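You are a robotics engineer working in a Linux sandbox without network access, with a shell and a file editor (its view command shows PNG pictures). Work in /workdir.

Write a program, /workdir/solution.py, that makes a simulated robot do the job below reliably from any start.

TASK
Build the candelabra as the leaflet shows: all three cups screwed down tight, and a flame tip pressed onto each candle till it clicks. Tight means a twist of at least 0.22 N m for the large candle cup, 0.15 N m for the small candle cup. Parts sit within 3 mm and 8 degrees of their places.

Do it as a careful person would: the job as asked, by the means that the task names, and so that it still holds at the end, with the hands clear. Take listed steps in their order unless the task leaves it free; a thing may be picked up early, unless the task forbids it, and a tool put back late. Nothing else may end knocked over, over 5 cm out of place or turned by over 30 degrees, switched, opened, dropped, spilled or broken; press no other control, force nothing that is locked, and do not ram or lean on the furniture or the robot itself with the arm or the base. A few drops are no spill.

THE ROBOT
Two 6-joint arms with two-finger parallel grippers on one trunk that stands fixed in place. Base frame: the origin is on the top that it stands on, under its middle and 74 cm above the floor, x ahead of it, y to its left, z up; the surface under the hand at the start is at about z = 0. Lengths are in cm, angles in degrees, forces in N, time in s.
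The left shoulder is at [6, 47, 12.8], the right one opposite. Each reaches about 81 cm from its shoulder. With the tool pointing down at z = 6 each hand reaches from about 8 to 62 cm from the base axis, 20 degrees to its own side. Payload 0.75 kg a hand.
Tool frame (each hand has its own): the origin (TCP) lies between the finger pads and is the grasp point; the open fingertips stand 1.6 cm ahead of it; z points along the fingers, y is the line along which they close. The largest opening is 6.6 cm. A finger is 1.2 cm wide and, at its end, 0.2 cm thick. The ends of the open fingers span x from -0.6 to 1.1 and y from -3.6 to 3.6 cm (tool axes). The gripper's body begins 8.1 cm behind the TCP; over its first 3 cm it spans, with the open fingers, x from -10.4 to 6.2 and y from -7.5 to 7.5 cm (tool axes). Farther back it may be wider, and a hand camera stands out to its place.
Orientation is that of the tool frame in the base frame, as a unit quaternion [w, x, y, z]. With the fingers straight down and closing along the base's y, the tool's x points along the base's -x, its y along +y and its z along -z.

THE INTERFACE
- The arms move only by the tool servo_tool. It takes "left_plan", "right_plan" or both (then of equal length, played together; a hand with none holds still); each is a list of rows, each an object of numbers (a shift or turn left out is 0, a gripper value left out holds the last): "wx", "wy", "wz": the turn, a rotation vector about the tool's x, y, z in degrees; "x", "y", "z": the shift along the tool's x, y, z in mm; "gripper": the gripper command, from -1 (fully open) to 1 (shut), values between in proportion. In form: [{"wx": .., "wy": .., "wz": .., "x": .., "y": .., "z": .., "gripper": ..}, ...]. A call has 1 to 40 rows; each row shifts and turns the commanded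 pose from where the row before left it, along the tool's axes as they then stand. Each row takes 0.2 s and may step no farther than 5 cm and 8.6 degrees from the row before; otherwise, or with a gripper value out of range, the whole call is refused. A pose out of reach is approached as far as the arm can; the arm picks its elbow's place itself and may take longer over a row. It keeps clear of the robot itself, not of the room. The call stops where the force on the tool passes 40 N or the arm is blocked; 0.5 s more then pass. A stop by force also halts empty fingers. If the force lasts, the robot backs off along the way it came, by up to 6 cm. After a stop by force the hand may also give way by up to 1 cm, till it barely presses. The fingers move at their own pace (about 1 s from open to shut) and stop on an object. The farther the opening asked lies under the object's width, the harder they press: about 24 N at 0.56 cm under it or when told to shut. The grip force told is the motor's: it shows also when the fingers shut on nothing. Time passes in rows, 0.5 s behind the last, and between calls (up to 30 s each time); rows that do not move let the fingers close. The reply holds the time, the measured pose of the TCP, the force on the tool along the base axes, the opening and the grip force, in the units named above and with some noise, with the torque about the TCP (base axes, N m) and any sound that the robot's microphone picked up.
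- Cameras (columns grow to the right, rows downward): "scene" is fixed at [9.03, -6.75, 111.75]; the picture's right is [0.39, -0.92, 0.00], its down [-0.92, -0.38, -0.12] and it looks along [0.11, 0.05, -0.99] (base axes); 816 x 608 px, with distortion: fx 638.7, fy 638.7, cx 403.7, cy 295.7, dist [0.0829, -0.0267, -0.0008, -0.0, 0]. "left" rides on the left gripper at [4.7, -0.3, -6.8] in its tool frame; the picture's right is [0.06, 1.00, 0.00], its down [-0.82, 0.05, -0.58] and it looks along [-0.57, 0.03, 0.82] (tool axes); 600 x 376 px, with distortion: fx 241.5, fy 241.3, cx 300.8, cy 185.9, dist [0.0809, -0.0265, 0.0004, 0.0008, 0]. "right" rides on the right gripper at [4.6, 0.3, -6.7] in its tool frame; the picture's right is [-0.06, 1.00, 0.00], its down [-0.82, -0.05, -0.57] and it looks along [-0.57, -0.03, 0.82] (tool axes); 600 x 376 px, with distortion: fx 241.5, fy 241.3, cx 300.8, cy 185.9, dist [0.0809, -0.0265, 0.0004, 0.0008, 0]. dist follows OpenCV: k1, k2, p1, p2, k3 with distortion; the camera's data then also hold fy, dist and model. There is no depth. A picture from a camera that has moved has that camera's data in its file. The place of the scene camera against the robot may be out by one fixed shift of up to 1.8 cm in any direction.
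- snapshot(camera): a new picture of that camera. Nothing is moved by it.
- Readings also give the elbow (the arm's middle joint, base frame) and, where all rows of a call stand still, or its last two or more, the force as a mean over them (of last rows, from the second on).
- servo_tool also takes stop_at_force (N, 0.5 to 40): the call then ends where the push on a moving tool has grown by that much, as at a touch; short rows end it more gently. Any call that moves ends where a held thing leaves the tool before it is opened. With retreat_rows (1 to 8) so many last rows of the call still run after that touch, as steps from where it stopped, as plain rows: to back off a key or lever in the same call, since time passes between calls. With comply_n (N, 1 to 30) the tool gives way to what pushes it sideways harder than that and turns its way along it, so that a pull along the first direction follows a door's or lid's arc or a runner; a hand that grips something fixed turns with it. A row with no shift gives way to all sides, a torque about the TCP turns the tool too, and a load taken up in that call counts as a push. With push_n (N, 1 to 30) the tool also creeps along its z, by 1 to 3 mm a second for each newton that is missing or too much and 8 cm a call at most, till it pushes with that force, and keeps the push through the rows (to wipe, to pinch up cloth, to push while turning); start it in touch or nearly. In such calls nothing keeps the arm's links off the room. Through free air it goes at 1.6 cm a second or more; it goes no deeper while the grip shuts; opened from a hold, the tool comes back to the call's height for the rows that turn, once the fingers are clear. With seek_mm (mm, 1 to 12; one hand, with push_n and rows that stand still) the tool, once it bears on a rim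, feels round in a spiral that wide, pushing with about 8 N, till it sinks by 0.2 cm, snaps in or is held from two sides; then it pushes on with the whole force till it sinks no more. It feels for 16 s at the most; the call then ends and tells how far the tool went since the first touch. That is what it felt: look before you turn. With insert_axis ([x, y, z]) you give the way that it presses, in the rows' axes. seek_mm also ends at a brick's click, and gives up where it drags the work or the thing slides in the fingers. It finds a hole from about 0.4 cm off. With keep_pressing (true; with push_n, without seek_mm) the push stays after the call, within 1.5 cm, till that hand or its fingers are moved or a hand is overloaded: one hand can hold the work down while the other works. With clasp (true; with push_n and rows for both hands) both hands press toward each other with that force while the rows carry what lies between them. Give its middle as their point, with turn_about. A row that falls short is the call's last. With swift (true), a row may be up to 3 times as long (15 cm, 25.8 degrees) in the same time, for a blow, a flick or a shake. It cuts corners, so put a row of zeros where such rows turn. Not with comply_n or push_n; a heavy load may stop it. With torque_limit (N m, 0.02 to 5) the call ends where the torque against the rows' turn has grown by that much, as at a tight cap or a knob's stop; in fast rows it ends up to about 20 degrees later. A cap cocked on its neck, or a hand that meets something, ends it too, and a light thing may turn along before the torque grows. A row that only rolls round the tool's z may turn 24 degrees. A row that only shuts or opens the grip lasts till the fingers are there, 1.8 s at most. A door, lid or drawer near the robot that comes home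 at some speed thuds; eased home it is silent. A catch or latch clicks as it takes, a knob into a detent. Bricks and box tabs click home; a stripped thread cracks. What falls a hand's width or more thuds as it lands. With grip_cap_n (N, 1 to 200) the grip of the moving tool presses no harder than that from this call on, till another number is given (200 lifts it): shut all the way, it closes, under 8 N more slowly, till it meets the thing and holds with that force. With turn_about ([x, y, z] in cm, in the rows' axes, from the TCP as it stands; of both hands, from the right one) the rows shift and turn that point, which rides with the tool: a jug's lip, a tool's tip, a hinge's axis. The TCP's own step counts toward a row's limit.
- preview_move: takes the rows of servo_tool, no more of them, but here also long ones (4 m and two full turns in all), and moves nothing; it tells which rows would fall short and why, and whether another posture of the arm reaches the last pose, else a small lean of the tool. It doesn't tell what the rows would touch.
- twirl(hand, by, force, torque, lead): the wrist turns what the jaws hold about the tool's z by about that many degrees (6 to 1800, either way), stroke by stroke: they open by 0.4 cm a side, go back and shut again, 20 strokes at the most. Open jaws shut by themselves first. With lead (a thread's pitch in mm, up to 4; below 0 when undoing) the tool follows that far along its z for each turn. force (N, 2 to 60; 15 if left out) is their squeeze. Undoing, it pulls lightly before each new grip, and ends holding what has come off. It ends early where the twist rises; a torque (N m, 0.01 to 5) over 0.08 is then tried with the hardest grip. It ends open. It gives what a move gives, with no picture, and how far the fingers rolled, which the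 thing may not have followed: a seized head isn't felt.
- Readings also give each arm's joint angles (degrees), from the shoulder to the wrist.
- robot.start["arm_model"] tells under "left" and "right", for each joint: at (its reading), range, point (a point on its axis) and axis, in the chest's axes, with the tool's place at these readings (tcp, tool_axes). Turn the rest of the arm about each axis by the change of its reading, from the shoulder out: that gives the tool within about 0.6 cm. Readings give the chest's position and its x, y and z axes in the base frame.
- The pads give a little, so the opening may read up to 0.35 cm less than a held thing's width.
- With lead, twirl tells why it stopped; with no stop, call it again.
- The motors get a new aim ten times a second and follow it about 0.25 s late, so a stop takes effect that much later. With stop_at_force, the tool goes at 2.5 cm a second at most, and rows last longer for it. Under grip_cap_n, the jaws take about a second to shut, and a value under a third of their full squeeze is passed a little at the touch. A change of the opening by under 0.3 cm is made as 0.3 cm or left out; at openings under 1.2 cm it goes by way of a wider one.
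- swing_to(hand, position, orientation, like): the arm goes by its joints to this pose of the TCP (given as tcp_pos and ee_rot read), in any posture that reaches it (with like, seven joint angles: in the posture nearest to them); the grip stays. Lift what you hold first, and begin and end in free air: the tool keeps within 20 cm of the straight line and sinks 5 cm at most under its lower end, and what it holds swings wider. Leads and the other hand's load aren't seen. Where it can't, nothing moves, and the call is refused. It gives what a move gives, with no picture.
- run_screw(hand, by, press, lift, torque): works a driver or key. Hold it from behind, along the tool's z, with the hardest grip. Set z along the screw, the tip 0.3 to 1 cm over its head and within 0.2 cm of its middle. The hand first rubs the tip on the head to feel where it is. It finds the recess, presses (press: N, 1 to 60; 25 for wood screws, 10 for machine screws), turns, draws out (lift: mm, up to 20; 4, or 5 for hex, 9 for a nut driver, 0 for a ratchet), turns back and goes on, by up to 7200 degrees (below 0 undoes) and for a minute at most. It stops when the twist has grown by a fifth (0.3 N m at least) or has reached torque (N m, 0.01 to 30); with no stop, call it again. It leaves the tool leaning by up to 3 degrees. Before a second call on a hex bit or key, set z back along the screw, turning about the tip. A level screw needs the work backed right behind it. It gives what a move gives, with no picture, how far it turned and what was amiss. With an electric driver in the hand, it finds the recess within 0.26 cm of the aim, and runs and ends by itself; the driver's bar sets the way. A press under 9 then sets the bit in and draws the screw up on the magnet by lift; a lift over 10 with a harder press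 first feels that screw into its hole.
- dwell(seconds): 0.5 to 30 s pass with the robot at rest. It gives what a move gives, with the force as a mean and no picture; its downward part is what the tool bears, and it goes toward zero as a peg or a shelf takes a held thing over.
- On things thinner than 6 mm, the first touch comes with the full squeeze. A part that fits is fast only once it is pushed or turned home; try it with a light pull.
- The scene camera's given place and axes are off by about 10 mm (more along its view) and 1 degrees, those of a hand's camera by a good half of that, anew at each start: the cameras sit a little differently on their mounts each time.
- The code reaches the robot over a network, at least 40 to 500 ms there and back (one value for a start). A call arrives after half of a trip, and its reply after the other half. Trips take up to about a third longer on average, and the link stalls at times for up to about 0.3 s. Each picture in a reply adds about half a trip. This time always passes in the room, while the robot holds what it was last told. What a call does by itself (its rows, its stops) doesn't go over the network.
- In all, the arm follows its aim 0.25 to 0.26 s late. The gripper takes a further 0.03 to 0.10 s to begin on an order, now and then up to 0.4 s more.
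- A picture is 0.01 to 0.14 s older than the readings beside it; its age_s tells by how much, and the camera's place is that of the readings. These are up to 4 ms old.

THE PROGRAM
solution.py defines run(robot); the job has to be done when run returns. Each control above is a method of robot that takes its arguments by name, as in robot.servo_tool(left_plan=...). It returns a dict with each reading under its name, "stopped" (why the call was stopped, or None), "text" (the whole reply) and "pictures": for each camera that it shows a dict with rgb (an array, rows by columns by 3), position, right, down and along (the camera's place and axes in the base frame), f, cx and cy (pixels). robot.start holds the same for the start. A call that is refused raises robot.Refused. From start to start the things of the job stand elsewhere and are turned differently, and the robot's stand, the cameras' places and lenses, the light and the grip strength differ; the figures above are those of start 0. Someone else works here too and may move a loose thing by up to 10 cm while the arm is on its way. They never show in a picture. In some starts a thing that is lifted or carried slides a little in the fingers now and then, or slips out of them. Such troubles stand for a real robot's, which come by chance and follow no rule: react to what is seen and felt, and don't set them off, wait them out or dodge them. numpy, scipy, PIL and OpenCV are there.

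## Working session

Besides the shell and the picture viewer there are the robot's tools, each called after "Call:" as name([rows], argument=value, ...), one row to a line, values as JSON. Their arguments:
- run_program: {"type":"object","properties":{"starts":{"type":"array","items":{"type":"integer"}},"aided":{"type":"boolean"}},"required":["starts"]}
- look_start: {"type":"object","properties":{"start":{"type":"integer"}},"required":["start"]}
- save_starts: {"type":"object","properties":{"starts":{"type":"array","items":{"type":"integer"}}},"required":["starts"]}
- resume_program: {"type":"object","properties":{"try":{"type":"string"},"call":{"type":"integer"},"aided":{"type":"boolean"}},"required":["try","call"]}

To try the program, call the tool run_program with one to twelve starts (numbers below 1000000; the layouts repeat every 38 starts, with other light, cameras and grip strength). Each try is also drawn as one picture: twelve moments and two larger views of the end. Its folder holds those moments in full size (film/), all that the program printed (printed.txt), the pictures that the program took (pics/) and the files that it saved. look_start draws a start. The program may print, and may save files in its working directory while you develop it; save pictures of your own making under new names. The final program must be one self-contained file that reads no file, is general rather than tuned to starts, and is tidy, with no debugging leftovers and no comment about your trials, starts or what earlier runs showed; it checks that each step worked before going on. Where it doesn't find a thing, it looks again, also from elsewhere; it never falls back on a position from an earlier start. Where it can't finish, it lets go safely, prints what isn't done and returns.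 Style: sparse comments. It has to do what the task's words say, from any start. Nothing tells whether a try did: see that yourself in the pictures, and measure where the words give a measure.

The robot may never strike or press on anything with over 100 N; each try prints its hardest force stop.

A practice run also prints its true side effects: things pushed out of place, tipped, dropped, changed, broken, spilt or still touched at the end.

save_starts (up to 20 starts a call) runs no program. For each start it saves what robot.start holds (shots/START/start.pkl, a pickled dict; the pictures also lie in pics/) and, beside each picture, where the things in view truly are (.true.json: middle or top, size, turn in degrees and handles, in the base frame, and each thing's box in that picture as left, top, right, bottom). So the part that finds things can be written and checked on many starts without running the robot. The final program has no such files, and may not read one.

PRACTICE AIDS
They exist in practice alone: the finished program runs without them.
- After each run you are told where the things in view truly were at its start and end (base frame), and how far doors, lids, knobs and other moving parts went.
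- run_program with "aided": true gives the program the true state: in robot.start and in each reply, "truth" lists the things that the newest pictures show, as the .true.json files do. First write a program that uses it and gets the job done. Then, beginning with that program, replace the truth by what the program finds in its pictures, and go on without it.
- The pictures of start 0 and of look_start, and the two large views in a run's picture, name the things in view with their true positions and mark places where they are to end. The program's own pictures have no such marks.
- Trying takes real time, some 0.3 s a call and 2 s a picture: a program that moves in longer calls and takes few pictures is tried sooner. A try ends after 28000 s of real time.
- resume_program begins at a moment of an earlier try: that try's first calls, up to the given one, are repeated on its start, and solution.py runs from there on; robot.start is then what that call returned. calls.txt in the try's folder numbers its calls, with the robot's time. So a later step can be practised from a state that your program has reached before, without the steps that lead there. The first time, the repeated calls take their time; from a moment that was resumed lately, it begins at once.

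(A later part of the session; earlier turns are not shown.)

```bash
cd /workdir; cat src/d_vision.py src/e_arm.py
```

```text
# ---------------------------------------------------------------- fitting shapes to pictures

FINE = 4


class Var:
    """An uncertain link in a chain of poses: its value, and the spread about where it began."""

    def __init__(self, T=np.eye(4), shift_spread=0.0, turn_spread=0.0):
        self.T = self.prior = T
        self.spread = np.r_[np.ones(3) * shift_spread, np.ones(3) * turn_spread]


@contextlib.contextmanager
def spreads(links, factor):
    """Lets these links be that much looser for a while."""
    before = [var.spread for var in links]
    for var in links:
        var.spread = var.spread * factor
    yield
    for var, spread in zip(links, before):
        var.spread = spread


def resolve(chain):
    T, links = np.eye(4), []
    for link in chain:
        T = T @ (link.T if isinstance(link, Var) else link)
        if isinstance(link, Var) and link.spread.any():
            links.append((link, T))
    return T, links


class Body:
    """Shapes, each at its offset, at the end of a chain of poses. With a margin it only hides others."""

    def __init__(self, shapes, chain, margin=None):
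        self.shapes, self.chain, self.margin = shapes, chain, margin

    @property
    def pose(self):
        return resolve(self.chain)[0]


class Sight:
    """A picture, the chain that leads to its camera, and the bodies to look for in it."""

    def __init__(self, picture, chain, bodies=()):
        self.chain, self.bodies, self.rgb = chain, list(bodies), picture['rgb']
        self.focal = np.array([picture['f'], picture.get('fy', picture['f'])])
        self.centre = np.array([picture['cx'], picture['cy']])
        self.lens = np.array(picture.get('dist', np.zeros(5)), float)
        self.size = np.array(self.rgb.shape[1::-1])
        self.smooth = cv2.GaussianBlur(self.rgb.astype(np.float32), (0, 0), 0.6)

    @property
    def pose(self):
        return resolve(self.chain)[0]

    def project(self, points, camera=None):
        Q = apply(inv(self.pose if camera is None else camera), points)
        x, y = np.moveaxis(Q[..., :2] / np.maximum(Q[..., 2:], 1e-3), -1, 0)
        r2 = np.minimum(x * x + y * y, 2.6)
        k1, k2, p1, p2, k3 = self.lens
        k = 1 + r2 * (k1 + r2 * (k2 + r2 * k3))
        return np.stack([x * k + 2 * p1 * x * y + p2 * (r2 + 2 * x * x),
                         y * k + p1 * (r2 + 2 * y * y) + 2 * p2 * x * y], -1) * self.focal + self.centre

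    def rays(self, pixels):
        pixels = np.asarray(pixels, float)
        K = np.array([[self.focal[0], 0, self.centre[0]], [0, self.focal[1], self.centre[1]], Z])
        flat = cv2.undistortPointsIter(pixels.reshape(-1, 1, 2), K, self.lens, None, None, (3, 20, 1e-7))
        return unit(np.insert(flat.reshape(pixels.shape), 2, 1, -1)) @ self.pose[:3, :3].T

    def on_plane(self, pixels, height):
        eye, rays = self.pose[:3, 3], self.rays(pixels)
        return eye + rays * (height - eye[2]) / np.minimum(rays[..., 2:], -0.02)

    def inside(self, pixels, border=3):
        return ((pixels > border) & (pixels < self.size - 1 - border)).all(-1)

    def sees(self, points):
        camera = self.pose
        seen = self.inside(self.project(points, camera)) & (unit(points - camera[:3, 3]) @ camera[:3, 2] > 0.4)
        seen[seen] = ~self.hidden(points[seen], [body for body in self.bodies if body.margin is not None])
        return seen

    def showing(self, bodies):
        view = copy.copy(self)
        view.bodies = self.bodies + list(bodies)
        return view

    def hidden(self, points, bodies):
        eye = self.pose[:3, 3]
        out = np.zeros(len(points), bool)
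        for body in bodies:
            T = body.pose
            for shape, offset in body.shapes:
                back = inv(T @ offset)
                extra = () if body.margin is None or not isinstance(shape, Hull) else (body.margin,)
                out[~out] = shape.hides(apply(back, points[~out]), apply(back, eye), *extra)
        return out

    def outline(self, body, others=None, spacing=2.5):
        """The body's edges that can be seen, in its own frame, each followed by its tone."""
        T, camera = body.pose, self.pose
        rows = []
        for shape, offset in body.shapes:
            eye = apply(inv(T @ offset), camera[:3, 3])
            E = shape.edges(eye, spacing * norm(eye - shape.cloud.mean(0)) / self.focal[0])
            rows.append(np.column_stack([apply(offset, E[:, :3]), E[:, 3:6] @ offset[:3, :3].T,
                                         E[:, 6:9] @ offset[:3, :3].T, E[:, 9], np.tile(shape.tone, (len(E), 1))]))
        E = np.vstack(rows)
        P = apply(T, E[:, :3])
        keep = self.inside(self.project(P, camera)) & ((P - camera[:3, 3]) @ camera[:3, 2] > 1)
        keep[keep] = ~self.hidden(P[keep], self.bodies if others is None else [body, *others])
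        return E[keep]

    def trace(self, T, E):
        """Places, pixels, outward normals in the picture, and pixels gained per cm, of edges at pose T."""
        P = apply(T, E[:, :3])
        pixels = self.project(P[:, None] + np.vstack([np.zeros(3), np.eye(3) * 0.01]))
        slope = (pixels[:, 1:] - pixels[:, :1]) * 100
        tangent, outward = (np.einsum('ni,nij->nj', E[:, k:k + 3] @ T[:3, :3].T, slope) for k in (3, 6))
        normal = unit(tangent[:, ::-1] * [1, -1])
        normal *= np.where((normal * outward).sum(1) < 0, -1, 1)[:, None]
        return P, pixels[:, 0], normal, np.einsum('nij,nj->ni', slope, normal)

    def measure(self, pixels, normal, reach, tones):
        """Offset to the nearest clear edge along each normal, and how far to trust it.

        A wide search takes only edges with the right tone on their inner side.
        """
        t = np.arange(-reach - 1, reach + 1.01, 0.5)
        colour = sample(self.smooth, pixels[:, None] + normal[:, None] * t[:, None], cv2.INTER_CUBIC)
        step, t = norm((colour[:, 2:] - colour[:, :-2]) * [0.7, 0.8, 1.3], axis=2), t[1:-1]
        if reach > FINE:
            level = np.einsum('ntc,nc->nt', np.log(colour.clip(0) + 8), tones)
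            step = np.where(tones.any(1, keepdims=True), (level[:, :-2] - level[:, 2:]).clip(0), step / 2)
        peak = np.zeros_like(step)
        peak[:, 1:-1] = (step[:, 1:-1] >= step[:, 2:]) & (step[:, 1:-1] > step[:, :-2])
        i = np.arange(len(step))
        j = (peak * np.minimum(step, 30) * np.exp(-(t / reach) ** 2)).argmax(1).clip(1, len(t) - 2)
        a, b, c = step[i, j - 1], step[i, j], step[i, j + 1]
        offset = t[j] + 0.25 * (a - c) / np.minimum(a - 2 * b + c, -1e-6) * peak[i, j]
        return offset, ((b - 3) / 10).clip(0, 1) * peak[i, j]


def sample(image, pixels, mode=cv2.INTER_LINEAR):
    pixels = pixels.astype(np.float32)
    return cv2.remap(image, pixels[..., 0], pixels[..., 1], mode, borderMode=cv2.BORDER_REPLICATE)


class Fit:
    """Moves every free link until the bodies' edges lie on the edges in the sights."""

    def __init__(self, sights, reaches=(6, 4, 3, 2, 1.5, 1.5)):
        self.pairs = [(s, b) for s in sights for b in s.bodies if b.margin is None]
        self.columns = {}
        for sight, body in self.pairs:
            for var, _ in resolve(sight.chain)[1] + resolve(body.chain)[1]:
                self.columns.setdefault(var, 6 * len(self.columns))
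        self.size = 6 * len(self.columns)
        spread = np.concatenate([var.spread for var in self.columns])
        self.stiffness = np.maximum(spread, 1e-5) ** -2.0
        for k, reach in enumerate(reaches):
            if k % 3 == 0:
                self.edges = [s.outline(b) for s, b in self.pairs]
            self.improve(reach)

    def lever(self, chain, points, gains):
        J = np.zeros((len(points), self.size))
        for var, T in resolve(chain)[1]:
            k = self.columns.get(var)
            if k is not None:
                J[:, k:k + 3] += gains @ T[:3, :3]
                J[:, k + 3:k + 6] += np.radians(np.cross(points - T[:3, 3], gains) @ T[:3, :3])
        return J

    def improve(self, reach):
        blocks = []
        for (sight, body), E in zip(self.pairs, self.edges):
            if len(E):
                P, pixels, normal, gains = sight.trace(body.pose, E)
                offset, trust = sight.measure(pixels, normal, reach, E[:, 10:])
                worth = np.maximum(E[:, 9], 0.4 * (reach <= FINE))
                J = self.lever(body.chain, P, gains) - self.lever(sight.chain, P, gains)
                used = np.flatnonzero(J.any(0))
                blocks.append((sight, body, J[:, used], used, offset, trust * worth, worth))
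        pull = -np.concatenate([twist(inv(var.prior) @ var.T) for var in self.columns]) * self.stiffness
        step = np.zeros(self.size)
        for k in range(4):
            H, g = np.diag(self.stiffness), pull.copy()
            for _, _, J, used, offset, trust, _ in blocks:
                weight = trust / (1 + ((offset - J @ step[used]) / (0.3 * reach)) ** 2) ** (1 if k else 0.5)
                weight = weight / (0.6 * reach) ** 2
                H[np.ix_(used, used)] += J.T @ (J * weight[:, None])
                g[used] += J.T @ (weight * offset)
            step = np.linalg.solve(H, g)
        for var, k in self.columns.items():
            var.T = var.T @ motion(step[k:k + 6])
        self.information = H
        self.hits = [(s, b, (trust * (abs(offset - J @ step[used]) < 0.7)).sum(), most.sum())
                     for s, b, J, used, offset, trust, most in blocks]

    def score(self, *bodies):
        """The share of the expected edges that were found."""
        rows = [(h, n) for _, body, h, n in self.hits if body in bodies or not bodies]
        return sum(h for h, _ in rows) / (sum(n for _, n in rows) + 5)

    def doubt(self, chain, other, point):
        """Standard deviations along x, y and z of a point on one chain against another chain."""
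        P = np.tile(point, (3, 1))
        J = self.lever(chain, P, np.eye(3)) - self.lever(other, P, np.eye(3))
        return np.sqrt(np.diag(J @ np.linalg.solve(self.information, J.T)))
# ---------------------------------------------------------------- the arms

AXES = (Z, Y, Y, Z, Y, Z)
LINKS = [shift(v) for v in (0, 0, (6, 0, 30), (0, 0, 30), 0, 0)]
HAND = shift((0, 0, 20))
LIMITS = np.array([[-175, -104, 2, -175, -105, -175], [175, 70, 178, 175, 126, 175]])
FRICTION = np.array([0.35, 0.8, 0.6, 0.4, 0.3, 0.6])
SWAYS = 1.8 * unit(corners(*[range(-2, 3)] * 3))


class Trouble(Exception):
    """A step did not work out."""


def forward(q, count=6):
    T = np.eye(4)
    for link, axis, angle in zip(LINKS[:count], AXES, q):
        T = T @ link @ turn(axis * angle)
    return T @ HAND if count == 6 else T


def backward(T):
    """Joint angles, with the wrist bent either way, for a tool pose seen from the shoulder."""
    wrist, upper = T[:3, 3] - 20 * T[:3, 2], np.hypot(6, 30)
    bend = (wrist @ wrist - upper ** 2 - 900) / (60 * upper)
    if abs(bend) > 1:
        return []
    bend, lean = np.arccos(bend), np.arctan2(6, 30)
    rise = np.arctan2(np.hypot(*wrist[:2]), wrist[2]) - np.arctan2(30 * np.sin(bend), upper + 30 * np.cos(bend))
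    q = np.array([bearing(wrist), np.degrees(rise - lean), np.degrees(bend + lean)])
    M = forward(q, 3)[:3, :3].T @ T[:3, :3]
    a, b, c = bearing(M[:2, 2]), between(M[:, 2], Z), bearing((-M[2, 0], M[2, 1]))
    return [np.r_[q, a, b, c], np.r_[q, wrap(a + 180), -b, wrap(c + 180)]]


def nearest(options, q):
    return min(options, key=lambda other: abs(other - q).sum(), default=None)


def sag(q):
    """How far the motors' aim has to lead the joints against the arm's weight."""
    return np.array([0, -0.025 * np.hypot(*forward(q, 4)[:2, 3]), -0.55, 0, 0, 0])


class Link:
    """The line to the robot, with its latest readings."""

    def __init__(self, robot):
        self.robot, self.readings, self.clicks = robot, robot.start, 0

    def call(self, name, **arguments):
        try:
            reply = getattr(self.robot, name)(**arguments)
        except self.robot.Refused as refusal:
            raise Trouble(f'{name} was refused: {refusal}') from refusal
        if 'left_tcp_pos' in reply:
            self.readings = reply
        self.clicks += 'click' in str(reply.get('heard', ''))
        return reply


class Arm:
    """One arm. 'Read' poses are the robot's own; all others are corrected by the calibration."""

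    def __init__(self, link, name, side):
        self.link, self.name, self.side = link, name, side
        self.shoulder = shift((6, 47 * side, 12.8))
        self.base = Var(self.shoulder, (0.5, 0.3, 0.1), 0.5)
        self.offsets = [Var(np.eye(4), 0, 2 * axis) for axis in AXES]
        self.mount = Var(inv(self.read) @ told_pose(link.readings['pictures'][name]), 0.6, 0.3)
        self.correction = np.zeros(6)
        self.held = self.hold = self.table = self.last_sight = None
        self.way_out = []
        self.forget_aim()

    @property
    def read(self):
        w, x, y, z = self.link.readings[self.name + '_ee_rot']
        T = shift(self.link.readings[self.name + '_tcp_pos'])
        T[:3, :3] = Rotation.from_quat([x, y, z, w]).as_matrix()
        return T

    @property
    def joints(self):
        mirror = -self.side
        return np.delete(self.link.readings[self.name + '_joint angles'], 2) * [mirror, 1, 1, mirror, 1, mirror]

    @property
    def opening(self):
        return self.link.readings[self.name + '_gripper_width']

    @property
    def torque(self):
        return self.link.readings[self.name + '_wrist_torque'][2]

    @property
    def pose(self):
        return resolve(self.chain())[0]

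    def chain(self):
        q, links = self.joints, [self.base]
        for link, axis, angle, offset in zip(LINKS, AXES, q, self.offsets):
            links += [link @ turn(axis * angle), offset]
        return links + [HAND @ inv(self.shoulder @ forward(q)) @ self.read]

    def calibration(self):
        return [self.base, self.mount, *self.offsets]

    def adopt_calibration(self):
        self.correction = np.array([twist(offset.T)[3:] @ axis for offset, axis in zip(self.offsets, AXES)])

    def frame(self, q, count=6):
        return self.base.T @ forward(q + self.correction, count)

    def solutions(self, T, margin=4):
        options = [q - self.correction for q in backward(inv(self.base.T) @ T)]
        return [q for q in options if (q > LIMITS[0] + margin).all() and (q < LIMITS[1] - margin).all() and q[2] > 20]

    def posture(self, T, like):
        q = nearest(self.solutions(T, 1), like)
        if q is None or abs(q - like).max() > 70:
            raise Trouble(f'the {self.name} arm does not reach that far')
        return q

    def forget_aim(self):
        self.aim = self.shoulder @ forward(self.joints + sag(self.joints))

    def play(self, aims, **options):
        """Sends the motors' aim through these read poses. False if the robot stopped short."""
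        for k in range(0, len(aims), 40):
            chunk = aims[k:k + 40]
            steps = [twist(inv(A) @ B) * [10, 10, 10, 1, 1, 1] for A, B in zip([self.aim] + chunk, chunk)]
            plan = [dict(zip(('x', 'y', 'z', 'wx', 'wy', 'wz'), map(float, step))) for step in steps]
            if self.link.call('servo_tool', **{self.name + '_plan': plan}, **options)['stopped']:
                self.forget_aim()
                return False
            self.aim = chunk[-1]
        return True

    def travel(self, goal):
        """Moves the joints straight to goal. False if they came to rest elsewhere."""
        q, lead = self.joints + sag(self.joints), goal + sag(goal)
        if q[4] * goal[4] < 0:
            self.swing(lead)
            return abs(self.joints - goal).max() < 8
        tracked = nearest(backward(inv(self.shoulder) @ self.aim), q)
        if tracked is not None and abs(tracked - q).max() < 5:
            q = q + np.clip(tracked - q, -FRICTION, FRICTION)
        self.aim = self.shoulder @ forward(q)
        dense = [forward(q + (lead - q) * t) for t in np.linspace(0, 1, 9)]
        pace = max(max(norm(d[:3]) / 4, norm(d[3:]) / 7.5) for d in (twist(inv(A) @ B) for A, B in zip(dense, dense[1:])))
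        count = int(max(8 * pace, abs(lead - q).max() / 10)) + 1
        shares = np.r_[0.35, np.arange(1, count), count - 0.35, count, count] / count
        if not self.play([self.shoulder @ forward(q + (lead - q) * t) for t in shares]):
            raise Trouble('the arm met something on its way')
        note('travel', self, goal)
        return abs(self.joints - goal).max() < 8

    def swing(self, q):
        T = self.shoulder @ forward(q)
        like = np.insert(q * [-self.side, 1, 1, -self.side, 1, -self.side], 2, 0)
        orientation = np.roll(Rotation.from_matrix(T[:3, :3]).as_quat(), 1)
        self.link.call('swing_to', hand=self.name, position=T[:3, 3].tolist(), orientation=orientation.tolist(), like=like.tolist())
        self.aim = T
        note('travel', self, q, 1)

    def push(self, shift_by, turn_by=np.zeros(3), pace=2.0, **options):
        """Shifts and turns the aim by so much, in base axes."""
        q = self.joints
        back = (self.shoulder @ forward(q) @ inv(self.frame(q)))[:3, :3]
        goal = placed(turn(back @ turn_by) @ self.aim, self.aim[:3, 3] + back @ shift_by)
        count = int(max(norm(shift_by) / pace, norm(turn_by) / 7)) + 1
        return self.play([blend(self.aim, goal, (k + 1) / count) for k in range(count)], **options)

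    def error(self, goal, point=np.zeros(3)):
        """The shift that a point in tool axes still has to make, and the tool's turn, in base axes."""
        now = self.pose
        return apply(goal, point) - apply(now, point), twist(goal @ inv(now))[3:]

    def slide(self, goal, within=0.3, pace=2.0):
        """Goes straight to a pose nearby."""
        for _ in range(4):
            gap, angle = self.error(goal)
            if norm(gap) > 12 or norm(angle) > 30:
                raise Trouble('the hand is not where it should be')
            if norm(gap) < within and norm(angle) < 1:
                return
            if not self.push(gap, angle, pace):
                raise Trouble('the hand met something')

    def sway(self, goal, way, point):
        """A turn per cm of approach that keeps every joint moving, so that none sticks and lags."""
        centre = shift(apply(goal, point))
        moves = [np.eye(4), shift(-way)] + [centre @ turn(axis) @ inv(centre) for axis in (X, Y, Z)]
        postures = [nearest(self.solutions(M @ goal, -20), self.joints) for M in moves]
        if any(q is None for q in postures):
            return np.zeros(3)
        rates = np.array(postures[1:]) - postures[0]
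        return SWAYS[abs(rates[0] + SWAYS @ rates[1:])[:, :5].min(1).argmax()]

    def creep(self, goal, way, distances, point=np.zeros(3), free=0.0, give=0.3, sway=np.zeros(3), leak=0.0):
        """Closes in on goal along a way, in steps that keep a point of the tool on its line.

        Nearer than free, it stops where the tool falls behind by give. Returns the distance left.
        """
        due = self.error(goal, point)[0] @ way
        for count, distance in enumerate(distances):
            gap, angle = self.error(goal, point)
            left, gain = gap @ way, 0.8 if count < 3 else 0.55
            if due <= free and left - due > give:
                return left
            ahead = due - distance + (left - due) * (gain if due > free else leak)
            angle = 0.5 * gain * (angle + sway * due) + sway * (distance - due)
            swing = np.cross(np.radians(angle), self.pose[:3, :3] @ point)
            if not self.push(gain * (gap - left * way) + ahead * way - swing, angle, 0.5):
                raise Trouble('the hand met something')
            note('creep', self, goal, point, way, distance)
            due = distance
        return self.error(goal, point)[0] @ way

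    def press(self, way, force, rows=2, **options):
        """Lets the robot push along a way with this force."""
        axis = (way @ self.pose[:3, :3]).tolist()
        reply = self.link.call('servo_tool', **{self.name + '_plan': [{}] * rows}, push_n=force, insert_axis=axis, **options)
        self.forget_aim()
        return reply

    def roll(self, angle, pace, sink=0.0, **options):
        """Turns the last joint alone, by pace a row."""
        shares = np.linspace(0, 1, int(abs(angle) / pace) + 2)[1:]
        return self.play([self.aim @ turn(Z * angle * t) @ shift(Z * sink * t) for t in shares], **options)

    def grip(self, opening, force=200):
        if abs(opening - self.opening) < 0.1:
            return
        plan = [{'gripper': float(np.clip(1 - 2 * opening / WIDEST, -1, 1))}]
        self.link.call('servo_tool', **{self.name + '_plan': plan}, grip_cap_n=force)

    def look(self):
        """A new picture, and the chain to the hand as it stood then."""
        picture = self.link.call('snapshot', camera=self.name)['pictures'][self.name]
        hand = self.chain() + [Var(np.eye(4), 0.08, 0.15)]
        sight = Sight(picture, hand + [self.mount], [Body(fingers(self.opening), hand, 0.06)])
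        sight.arm, sight.hand, self.last_sight = self, hand, sight
        return sight

    def imagine(self, T, blockers=()):
        """The camera's view if the tool stood at T."""
        view = copy.copy(self.last_sight)
        view.chain = [T, self.mount]
        view.bodies = [Body(fingers(self.opening), [T], 0.2), *blockers]
        if self.held:
            view.bodies.append(Body(SHAPES[self.held.kind], [T, self.hold], 0.2))
        return view

    def body(self):
        return Body(fingers(self.opening) + HOUSING, self.chain(), 0.15)

    def bodies(self):
        forearm = Body(turned(Hull(corners(*FOREARM[0]))), [self.frame(self.joints, 3)], 0.15)
        return [self.body(), forearm] + ([Body(SHAPES[self.held.kind], [self.pose, self.hold], 0)] if self.held else [])

    def holds(self, part):
        return abs(self.opening - GRIPS[part.kind].width) < 0.5

    def hold_links(self, swing):
        grip = shift(GRIPS[self.held.kind].point)
        point = shift((self.hold @ grip)[:3, 3])
        spin = 3 * Z * (self.held.kind in ('hub', 'arm'))
        return [Var(point, 0.3, (1, swing, 1)), Var(inv(point) @ self.hold @ grip, 0, spin), inv(grip)]

    def load(self):
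        return apply(self.hold, CLOUDS[self.held.kind]) if self.held else None

    def cloud(self):
        forearm = np.vstack([ring(4, z, 2.5) for z in np.arange(-4, 33, 2.5)])
        points = np.vstack([apply(T, hull.cloud) for hull, T in self.body().shapes])
        if self.held:
            points = np.vstack([points, self.load()])
        return thinned(np.vstack([apply(self.pose, points), apply(self.frame(self.joints, 3), forearm)]), 0.8)


def told_pose(picture):
    u, _, v = np.linalg.svd(np.column_stack([picture['right'], picture['down'], picture['along']]))
    T = shift(picture['position'])
    T[:3, :3] = u @ v
    return T
```

```bash
cd /workdir; cat src/f_plan.py src/g_find.py
```

```text
# ---------------------------------------------------------------- keeping clear of things

def box_distance(points, boxes):
    beyond = np.maximum(boxes[:, :, 0] - points[:, None], points[:, None] - boxes[:, :, 1])
    return (norm(beyond.clip(0), axis=2) + beyond.max(2).clip(None, 0)).min(initial=99)


class Space:
    """Tells how much room an arm has among some points, and finds ways through them."""

    def __init__(self, arm, points, opening=None, load=None):
        self.arm, self.points, self.load = arm, points, load
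        self.tall = points[points[:, 2] > 8]
        self.fingers = fingers(arm.opening if opening is None else opening)
        self.extremes = np.vstack([apply(T, hull.points) for hull, T in self.fingers + HOUSING])
        if load is not None:
            self.fingers = self.fingers + [(Hull(load[ConvexHull(load).vertices][::3]), np.eye(4))]
            self.extremes = np.vstack([self.extremes, self.fingers[-1][0].points])

    def gaps(self, T):
        """Room round the fingers with their load, and round the gripper's housing."""
        centre = apply(T, -9 * Z)
        near = apply(inv(T), self.points[(abs(self.points - centre) < 20).all(1)])
        front = near[(abs(near) < 10).all(1)]
        heights = apply(T, self.extremes)[:, 2]
        low = self.extremes[:, 2] > -3
        return (min(heights[low].min(), *(hull.distance(front - F[:3, 3]).min(initial=99) for hull, F in self.fingers)),
                min(heights[~low].min(), box_distance(near, BOXES)))

    def forearm_gap(self, q):
        T = self.arm.frame(q, 3)
        return min(box_distance(apply(inv(T), self.tall), FOREARM), apply(T, 30 * Z)[2] - 4)

    def room(self, q):
        return min(*self.gaps(self.arm.frame(q)), self.forearm_gap(q))

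    def open_between(self, a, b, margin, ends):
        """Whether a straight move has the margin; round the ends it may be as tight as they are."""
        sweep = abs(b - a) @ [1.0, 1.0, 0.9, 0.3, 0.4, 0.2] + 1e-6
        t = 0
        while True:
            q = a + (b - a) * min(t, 1)
            need = min(margin, *(tight - 0.2 + 0.05 * norm(q - end) for end, tight in ends))
            spare = self.room(q) - need
            if spare < 0 or t >= 1:
                return spare >= 0
            t += np.clip(spare, 1.0, 4.0) / sweep

    def route(self, goal):
        """Joint positions that lead to goal, with as wide a margin as can be had."""
        for margin in (2.0, 1.2, 0.6):
            path = self.search(self.arm.joints, goal, margin)
            if path:
                return path
        raise Trouble(f'the {self.arm.name} arm finds no free way')

    def search(self, start, goal, margin):
        ends = [(q, self.room(q)) for q in (start, goal)]

        def leg(a, b):
            stops = [a, *wrist_crossing(a, b), b]
            return stops[1:] if all(self.open_between(p, q, margin, ends) for p, q in zip(stops, stops[1:])) else None

        direct = leg(start, goal)
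        if direct:
            return direct
        dice = np.random.default_rng(0)
        trees = [[(start, [start])], [(goal, [goal])]]
        for attempt in range(400):
            grown, other = trees[attempt % 2], trees[1 - attempt % 2]
            q, trail = grown[dice.integers(len(grown)) if attempt > 20 else 0]
            if dice.random() < 0.25:
                T = shift(dice.uniform(0, 14) * Z) @ self.arm.frame(q) @ shift(-dice.uniform(0, 8) * Z)
                new = nearest(self.arm.solutions(T), q)
                if new is None:
                    continue
            else:
                new = q + (other[0][0] - q) * dice.uniform(0, 0.6) + dice.normal(size=6) * [12, 8, 8, 10, 10, 10]
                new = new - np.array([0, 22, 4, 0, 0, 0]) * dice.random()
                new = np.clip(new, LIMITS[0] + [0, 0, 25, 5, 5, 5], LIMITS[1] - 8)
            if abs(new[4]) < 12 or self.room(new) < margin or not leg(q, new):
                continue
            grown.append((new, trail + [new]))
            for q, rest in sorted(other, key=lambda node: norm(node[0] - new))[:3]:
                if leg(new, q):
                    stops = (trail + [new] + rest[::-1])[::-1 if attempt % 2 else 1]
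                    path, i = [], 0
                    while i < len(stops) - 1:
                        j = next((j for j in range(len(stops) - 1, i + 1, -1) if leg(stops[i], stops[j])), i + 1)
                        path, i = path + wrist_crossing(stops[i], stops[j]) + [stops[j]], j
                    return path
        return None


def wrist_crossing(a, b):
    """Two stops that take the wrist through straight by its middle joint alone."""
    if a[4] * b[4] >= 0:
        return []
    middle = a + (b - a) * a[4] / (a[4] - b[4])
    return [np.r_[middle[:4], np.sign(q[4]) * 9, middle[5]] for q in (a, b)]


def strain(q):
    """How ill a posture suits fine work: stretched, wrist near straight, or near a joint's end."""
    spare = np.minimum(q - LIMITS[0], LIMITS[1] - q)
    return (max(0, 60 - q[2]) / 20) ** 2 + (max(0, 28 - abs(q[4])) / 8) ** 2 + ((20 - spare).clip(0) ** 2).sum() / 200
# ---------------------------------------------------------------- finding the parts

RACK = 2.1
RACKED = {'large pan': 2.03, 'small pan': 2.03, 'flame': 2.2}
COMPASS = ring(1, 0, np.pi / 8)[:, :2]
CENTRES = {kind: (cloud.min(0) + cloud.max(0)) / 2 for kind, cloud in CLOUDS.items()}
SKINS = {kind: thinned(np.vstack([apply(T, shape.cloud) for shape, T in shapes if shape.tone == BRASS]), 0.6)
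         for kind, shapes in SHAPES.items() if kind not in ('foot', 'candle')}


class Part:
    def __init__(self, kind, pose):
        self.kind = kind
        self.lay(pose)

    def lay(self, pose, spread=1.5):
        """The part lies loose; one that stands on the table or a rack can only shift and spin."""
        middle = CENTRES[self.kind]
        steady = abs(pose[2, 2]) > 0.9999 and self.kind != 'arm'
        low = apply(pose, CLOUDS[self.kind])[:, 2].min()
        rise, lean = (0.03 if low < 0.01 or self.kind in RACKED else 0.15, 0.2) if steady else (0.4, 20)
        spin = 20 * (self.kind in ('hub', 'arm'))
        self.chain = [Var(shift(apply(pose, middle)), (spread, spread, rise)),
                      Var(placed(pose, 0), 0, (lean, lean, spin)), shift(-middle)]

    def mount(self, host, offset, play, lean, spin):
        self.chain = host.chain + [Var(offset, play, (lean, lean, spin))]

    def ground(self):
        """Sets a part that is nearly on the table, or on its rack, right down on it."""
        pose = self.pose
        if abs(pose[2, 2]) > 0.997 and self.kind != 'arm':
            pose = aligned(pose, Z * np.sign(pose[2, 2]))
        low = apply(pose, CLOUDS[self.kind])[:, 2].min()
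        floor = 0 if low < 0.6 else RACKED.get(self.kind, low) if abs(low - RACK) < 0.5 else low
        self.lay(shift((floor - low) * Z) @ pose)

    @property
    def pose(self):
        return resolve(self.chain)[0]

    @property
    def centre(self):
        return apply(self.pose, CENTRES[self.kind])

    def cloud(self):
        return apply(self.pose, CLOUDS[self.kind])

    def body(self, margin=None):
        return Body(SHAPES[self.kind], self.chain, margin)


class Spot:
    """A patch of a picture that may be a part."""

    def __init__(self, sight, pixels, height, clipped):
        self.sight, self.pixels, self.clipped = sight, pixels, clipped
        self.middle = (pixels.min(0) + pixels.max(0)) / 2
        self.place = sight.on_plane(self.middle, height)
        ray = self.place - sight.pose[:3, 3]
        self.far, self.steep = norm(ray), -unit(ray)[2]
        self.scale = ray @ sight.pose[:3, 2] / sight.focal[0]
        self.area = len(pixels) * self.scale ** 3 * sight.focal[0] / self.far
        self.worth = self.steep / self.far * (0.3 if clipped else 1) * min(self.area, 6) ** 0.5

    def usable(self):
        return self.steep > 0.45 and self.far < 55 and -6 < self.place[0] < 70 and -66 < self.place[1] < 56


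def table_colour(sights):
    samples, grid = [], corners(range(6, 50, 2), range(-50, 42, 2), [0])
    for sight in sights:
        seen = grid[sight.sees(grid)]
        samples += list(sample(sight.smooth, sight.project(seen)[None])[0]) if len(seen) else []
    return np.median(np.log(np.array(samples) + 4), 0)


def tints(sight):
    """How much brighter, redder and bluer than the table each pixel is."""
    red, green, blue = np.moveaxis(np.log(sight.smooth + 4) - sight.arm.table, 2, 0)
    return green, red - green, blue - green


def covered(sight, bodies, grow):
    mask, camera = np.zeros(sight.rgb.shape[:2], np.uint8), sight.pose
    for body in bodies:
        T = body.pose
        for shape, offset in body.shapes:
            points = apply(T @ offset, shape.cloud)
            points = points[unit(points - camera[:3, 3]) @ camera[:3, 2] > 0.3]
            if len(points) > 2:
                cv2.fillConvexPoly(mask, cv2.convexHull(sight.project(points, camera).round().astype(np.int32)), 1)
    return cv2.dilate(mask, np.ones((2 * grow + 1,) * 2, np.uint8)) > 0


def patches(mask, bridge=1):
    labels = ndimage.label(cv2.dilate(mask.astype(np.uint8), np.ones((bridge, bridge))), np.ones((3, 3)))[0] * mask
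    return [np.argwhere(labels[box] == k + 1)[:, ::-1] + [box[1].start, box[0].start]
            for k, box in enumerate(ndimage.find_objects(labels))]


def brass_mask(sight):
    bright, red, blue = tints(sight)
    yellow = (bright > -1.5) & (red < 0.12 - 0.45 * blue)
    glint = (bright - cv2.morphologyEx(bright, cv2.MORPH_OPEN, np.ones((17, 17))) > 0.15) & (bright > 0.1)
    fringe = (yellow & (blue < -0.16) & (bright > -0.2)) | (glint & (red < -0.06))
    mask = ndimage.binary_dilation(yellow & (blue < -0.27), iterations=6, mask=fringe)
    return ndimage.binary_fill_holes(cv2.morphologyEx(mask.astype(np.uint8), cv2.MORPH_CLOSE, np.ones((3, 3))))


def brass_spots(sight, known=()):
    blocked = covered(sight, [b for b in sight.bodies if b.margin is not None] + [p.body() for p in known], 2)
    mask = brass_mask(sight) & ~blocked
    blocked[[0, -1]] = blocked[:, [0, -1]] = True
    sight.astray = ndimage.distance_transform_edt(~(mask | blocked)).astype(np.float32)
    beside = ndimage.binary_dilation(blocked)
    spots = [Spot(sight, P, 2.0, beside[P[:, 1], P[:, 0]].any()) for P in patches(mask, 3) if len(P) > 25]
    return [spot for spot in spots if spot.usable() and 0.9 < spot.area < 160]


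def wick_spots(sight, known=()):
    """Small black dots on ivory, as the pin on a candle's top."""
    bright, _, blue = tints(sight)
    around = cv2.morphologyEx(bright, cv2.MORPH_CLOSE, np.ones((15, 15)))
    blocked = covered(sight, [b for b in sight.bodies if b.margin is not None] + [p.body() for p in known], 1)
    spots = []
    for P in patches((around - bright > 0.45) & ~blocked):
        if 3 < len(P) < 250:
            spot = Spot(sight, P, 6.5, False)
            if spot.usable() and 0.12 < spot.area < 0.7 and (around - bright)[P[:, 1], P[:, 0]].max() > 0.8:
                rim = sight.project(ring(0.75, -0.4, 0.3) + spot.place)[None]
                if np.percentile(sample(blue, rim), 30) > -0.02 and np.percentile(sample(bright, rim), 20) > -0.45:
                    spots.append(spot)
    return spots


def grouped(spots, radius):
    """Spots from different sights that lie on one thing, the best first."""
    groups = []
    for spot in sorted(spots, key=lambda s: -s.worth):
        home = next((g for g in groups if norm(g[0].place - spot.place) < radius), None)
        if home is None:
            groups.append([spot])
        elif all(other.sight is not spot.sight for other in home):
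            home.append(spot)
    return groups


def attitudes(kind, fallen):
    if kind != 'arm':
        return [turn(X * 180)] + [turn(Z * a) @ turn(X * 90) for a in range(0, 360, 20)] if fallen else [np.eye(4)]
    return [turn(Z * a) @ turn(Y * pitch) @ turn(X * roll) for a in range(0, 360, 30)
            for pitch in (-30, 0, 30) for roll in range(0, 360, 45)]


def mismatch(kind, poses, spots):
    """How far, in cm, a part at each pose is off the brass, and the spots are off the part."""
    points = np.einsum('nij,mj->nmi', poses[:, :3, :3], SKINS[kind]) + poses[:, None, :3, 3]
    misses = []
    for spot in spots:
        pixels = spot.sight.project(points)
        slip = (spot.middle - (pixels.min(1) + pixels.max(1)) / 2).clip(-2.5, 2.5) * (not spot.clipped)
        pixels += slip[:, None]
        short = ((spot.pixels @ COMPASS.T).max(0) - (pixels @ COMPASS.T).max(1)) * spot.scale
        astray = sample(spot.sight.astray, pixels).mean(1) * spot.scale
        extent = abs(short.clip(0 if spot.clipped else -0.7, 0.7)).mean(1)
        misses.append(np.minimum(extent * (0.4 if kind == 'arm' else 1) + 3 * astray, 0.9) + 0.3 * astray
                      + 0.1 * norm(slip, axis=1) * spot.scale)
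    return np.mean(misses, 0)


def guesses(kind, spots, fallen):
    """The poses of a part that best match the spots, each after its mismatch."""
    poses = np.array(attitudes(kind, fallen) * 2)
    points = np.einsum('nij,mj->nmi', poses[:, :3, :3], SKINS[kind])
    middle = (points.min(1) + points.max(1)) / 2
    floor = np.repeat([0, 1.0 if kind == 'arm' else RACK], len(poses) // 2)
    height = floor + middle[:, 2] - points[..., 2].min(1)
    eye, ray = spots[0].sight.pose[:3, 3], spots[0].sight.rays(spots[0].middle)
    poses[:, :3, 3] = eye + ray * ((height - eye[2]) / ray[2])[:, None] - middle
    dice, free = np.random.default_rng(0), kind == 'arm'
    poses = poses[mismatch(kind, poses, spots).argsort()[:24 if free else 3]]
    for spread in (0.8, 0.7, 0.6, 0.5, 0.4, 0.3, 0.25, 0.2, 0.15) if free else (0.4, 0.2):
        jitter = dice.normal(size=(23, 6)) * spread * [1, 1, free, 17 * free, 17 * free, 17 * free]
        nudges = np.array([np.eye(4)] + [motion(v) for v in jitter])
        pivots = np.array([shift(apply(T, CENTRES[kind])) for T in poses])[:, None]
        tries = pivots @ nudges @ np.linalg.inv(pivots) @ poses[:, None]
        misses = mismatch(kind, tries.reshape(-1, 4, 4), spots).reshape(len(poses), -1)
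        poses = tries[np.arange(len(poses)), misses.argmin(1)]
    return list(zip(misses.min(1), poses))


def settle(part, sights, reaches=(7, 5, 4, 3, 2, 1.5, 1.5), others=()):
    """Fits one part in some sights and tells how well it matches."""
    if not sights:
        return 0
    body = part.body()
    views = [sight.showing([body] + [other.body(0) for other in others]) for sight in sights]
    if part.kind == 'hub' and abs(part.pose[2, 2]) > 0.9:
        part.chain[-1] = part.chain[-1] @ turn(Z * socket_bearing(part.pose, sights))
    return Fit(views, reaches).score()


def socket_bearing(pose, sights):
    angles = np.arange(-90, 90, 4)
    holes = np.array([apply(pose @ turn(Z * a), corners((-SOCKET, SOCKET), (-0.2, 0.2), [2.75])) for a in angles])
    return angles[sum(np.log(sample(s.smooth, s.project(holes)) + 4).sum((1, 2)) for s in sights).argmin()]


def candidates(sights, kinds, known, fallen=False):
    """Parts that could be the unexplained things in the sights, each after its score."""
    found = []
    if 'candle' in kinds:
        for group in grouped([spot for sight in sights for spot in wick_spots(sight, known)], 1.5):
            part = Part('candle', shift(group[0].place * [1, 1, 0]))
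            found.append((settle(part, best_views(sights, part.centre)), part))
    kinds = sorted(set(kinds) & set(SKINS))
    for group in grouped([spot for sight in sights for spot in brass_spots(sight, known)] if kinds else [], 3.2):
        options = [sorted(((miss, kind, T) for miss, T in guesses(kind, group[:4], fallen)), key=first)[:3] for kind in kinds]
        for miss, kind, T in itertools.chain(*sorted(options, key=lambda best: best[0][0])[:5]):
            if miss < 0.8:
                part = Part(kind, T)
                found.append((settle(part, best_views(sights, part.centre)) - 0.25 * miss, part))
    return found


def identify(sights, wanted, known, passes=(False, False, True)):
    """Finds as many of the kinds wanted as the sights show, taking them off the list."""
    parts = []
    for fallen in passes:
        for score, part in sorted(candidates(sights, wanted, known + parts, fallen) if wanted else [], key=first)[::-1]:
            if score > 0.5 and part.kind in wanted and all(norm(part.centre - p.centre) > 2.2 for p in known + parts):
                wanted.remove(part.kind)
                parts.append(part)
    return parts


def best_views(sights, point, count=4):
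    views = [s for s in sights if s.sees(point + corners((-1, 1), (-1, 1), [0])).all()]
    return sorted(views, key=lambda s: norm(s.pose[:3, 3] - point))[:count]


def finger_sight(arm, sights):
    """The open fingers against a background blended from many sights."""
    view = copy.copy(sights[0])
    view.smooth = np.percentile([sight.smooth for sight in sights], 70, axis=0).astype(np.float32)
    view.chain = [arm.mount]
    view.bodies = [Body(fingers(WIDEST, FINGERS[:1]), []), Body(fingers(WIDEST, FINGERS[1:]), [], 0.05)]
    return view


def bundle(sights, parts, extra, reaches):
    views = []
    for sight in sights:
        near = [part.body() for part in parts if norm(part.centre - sight.pose[:3, 3]) < 55]
        views.append(sight.showing(near))
    return Fit(views + extra, reaches)
```

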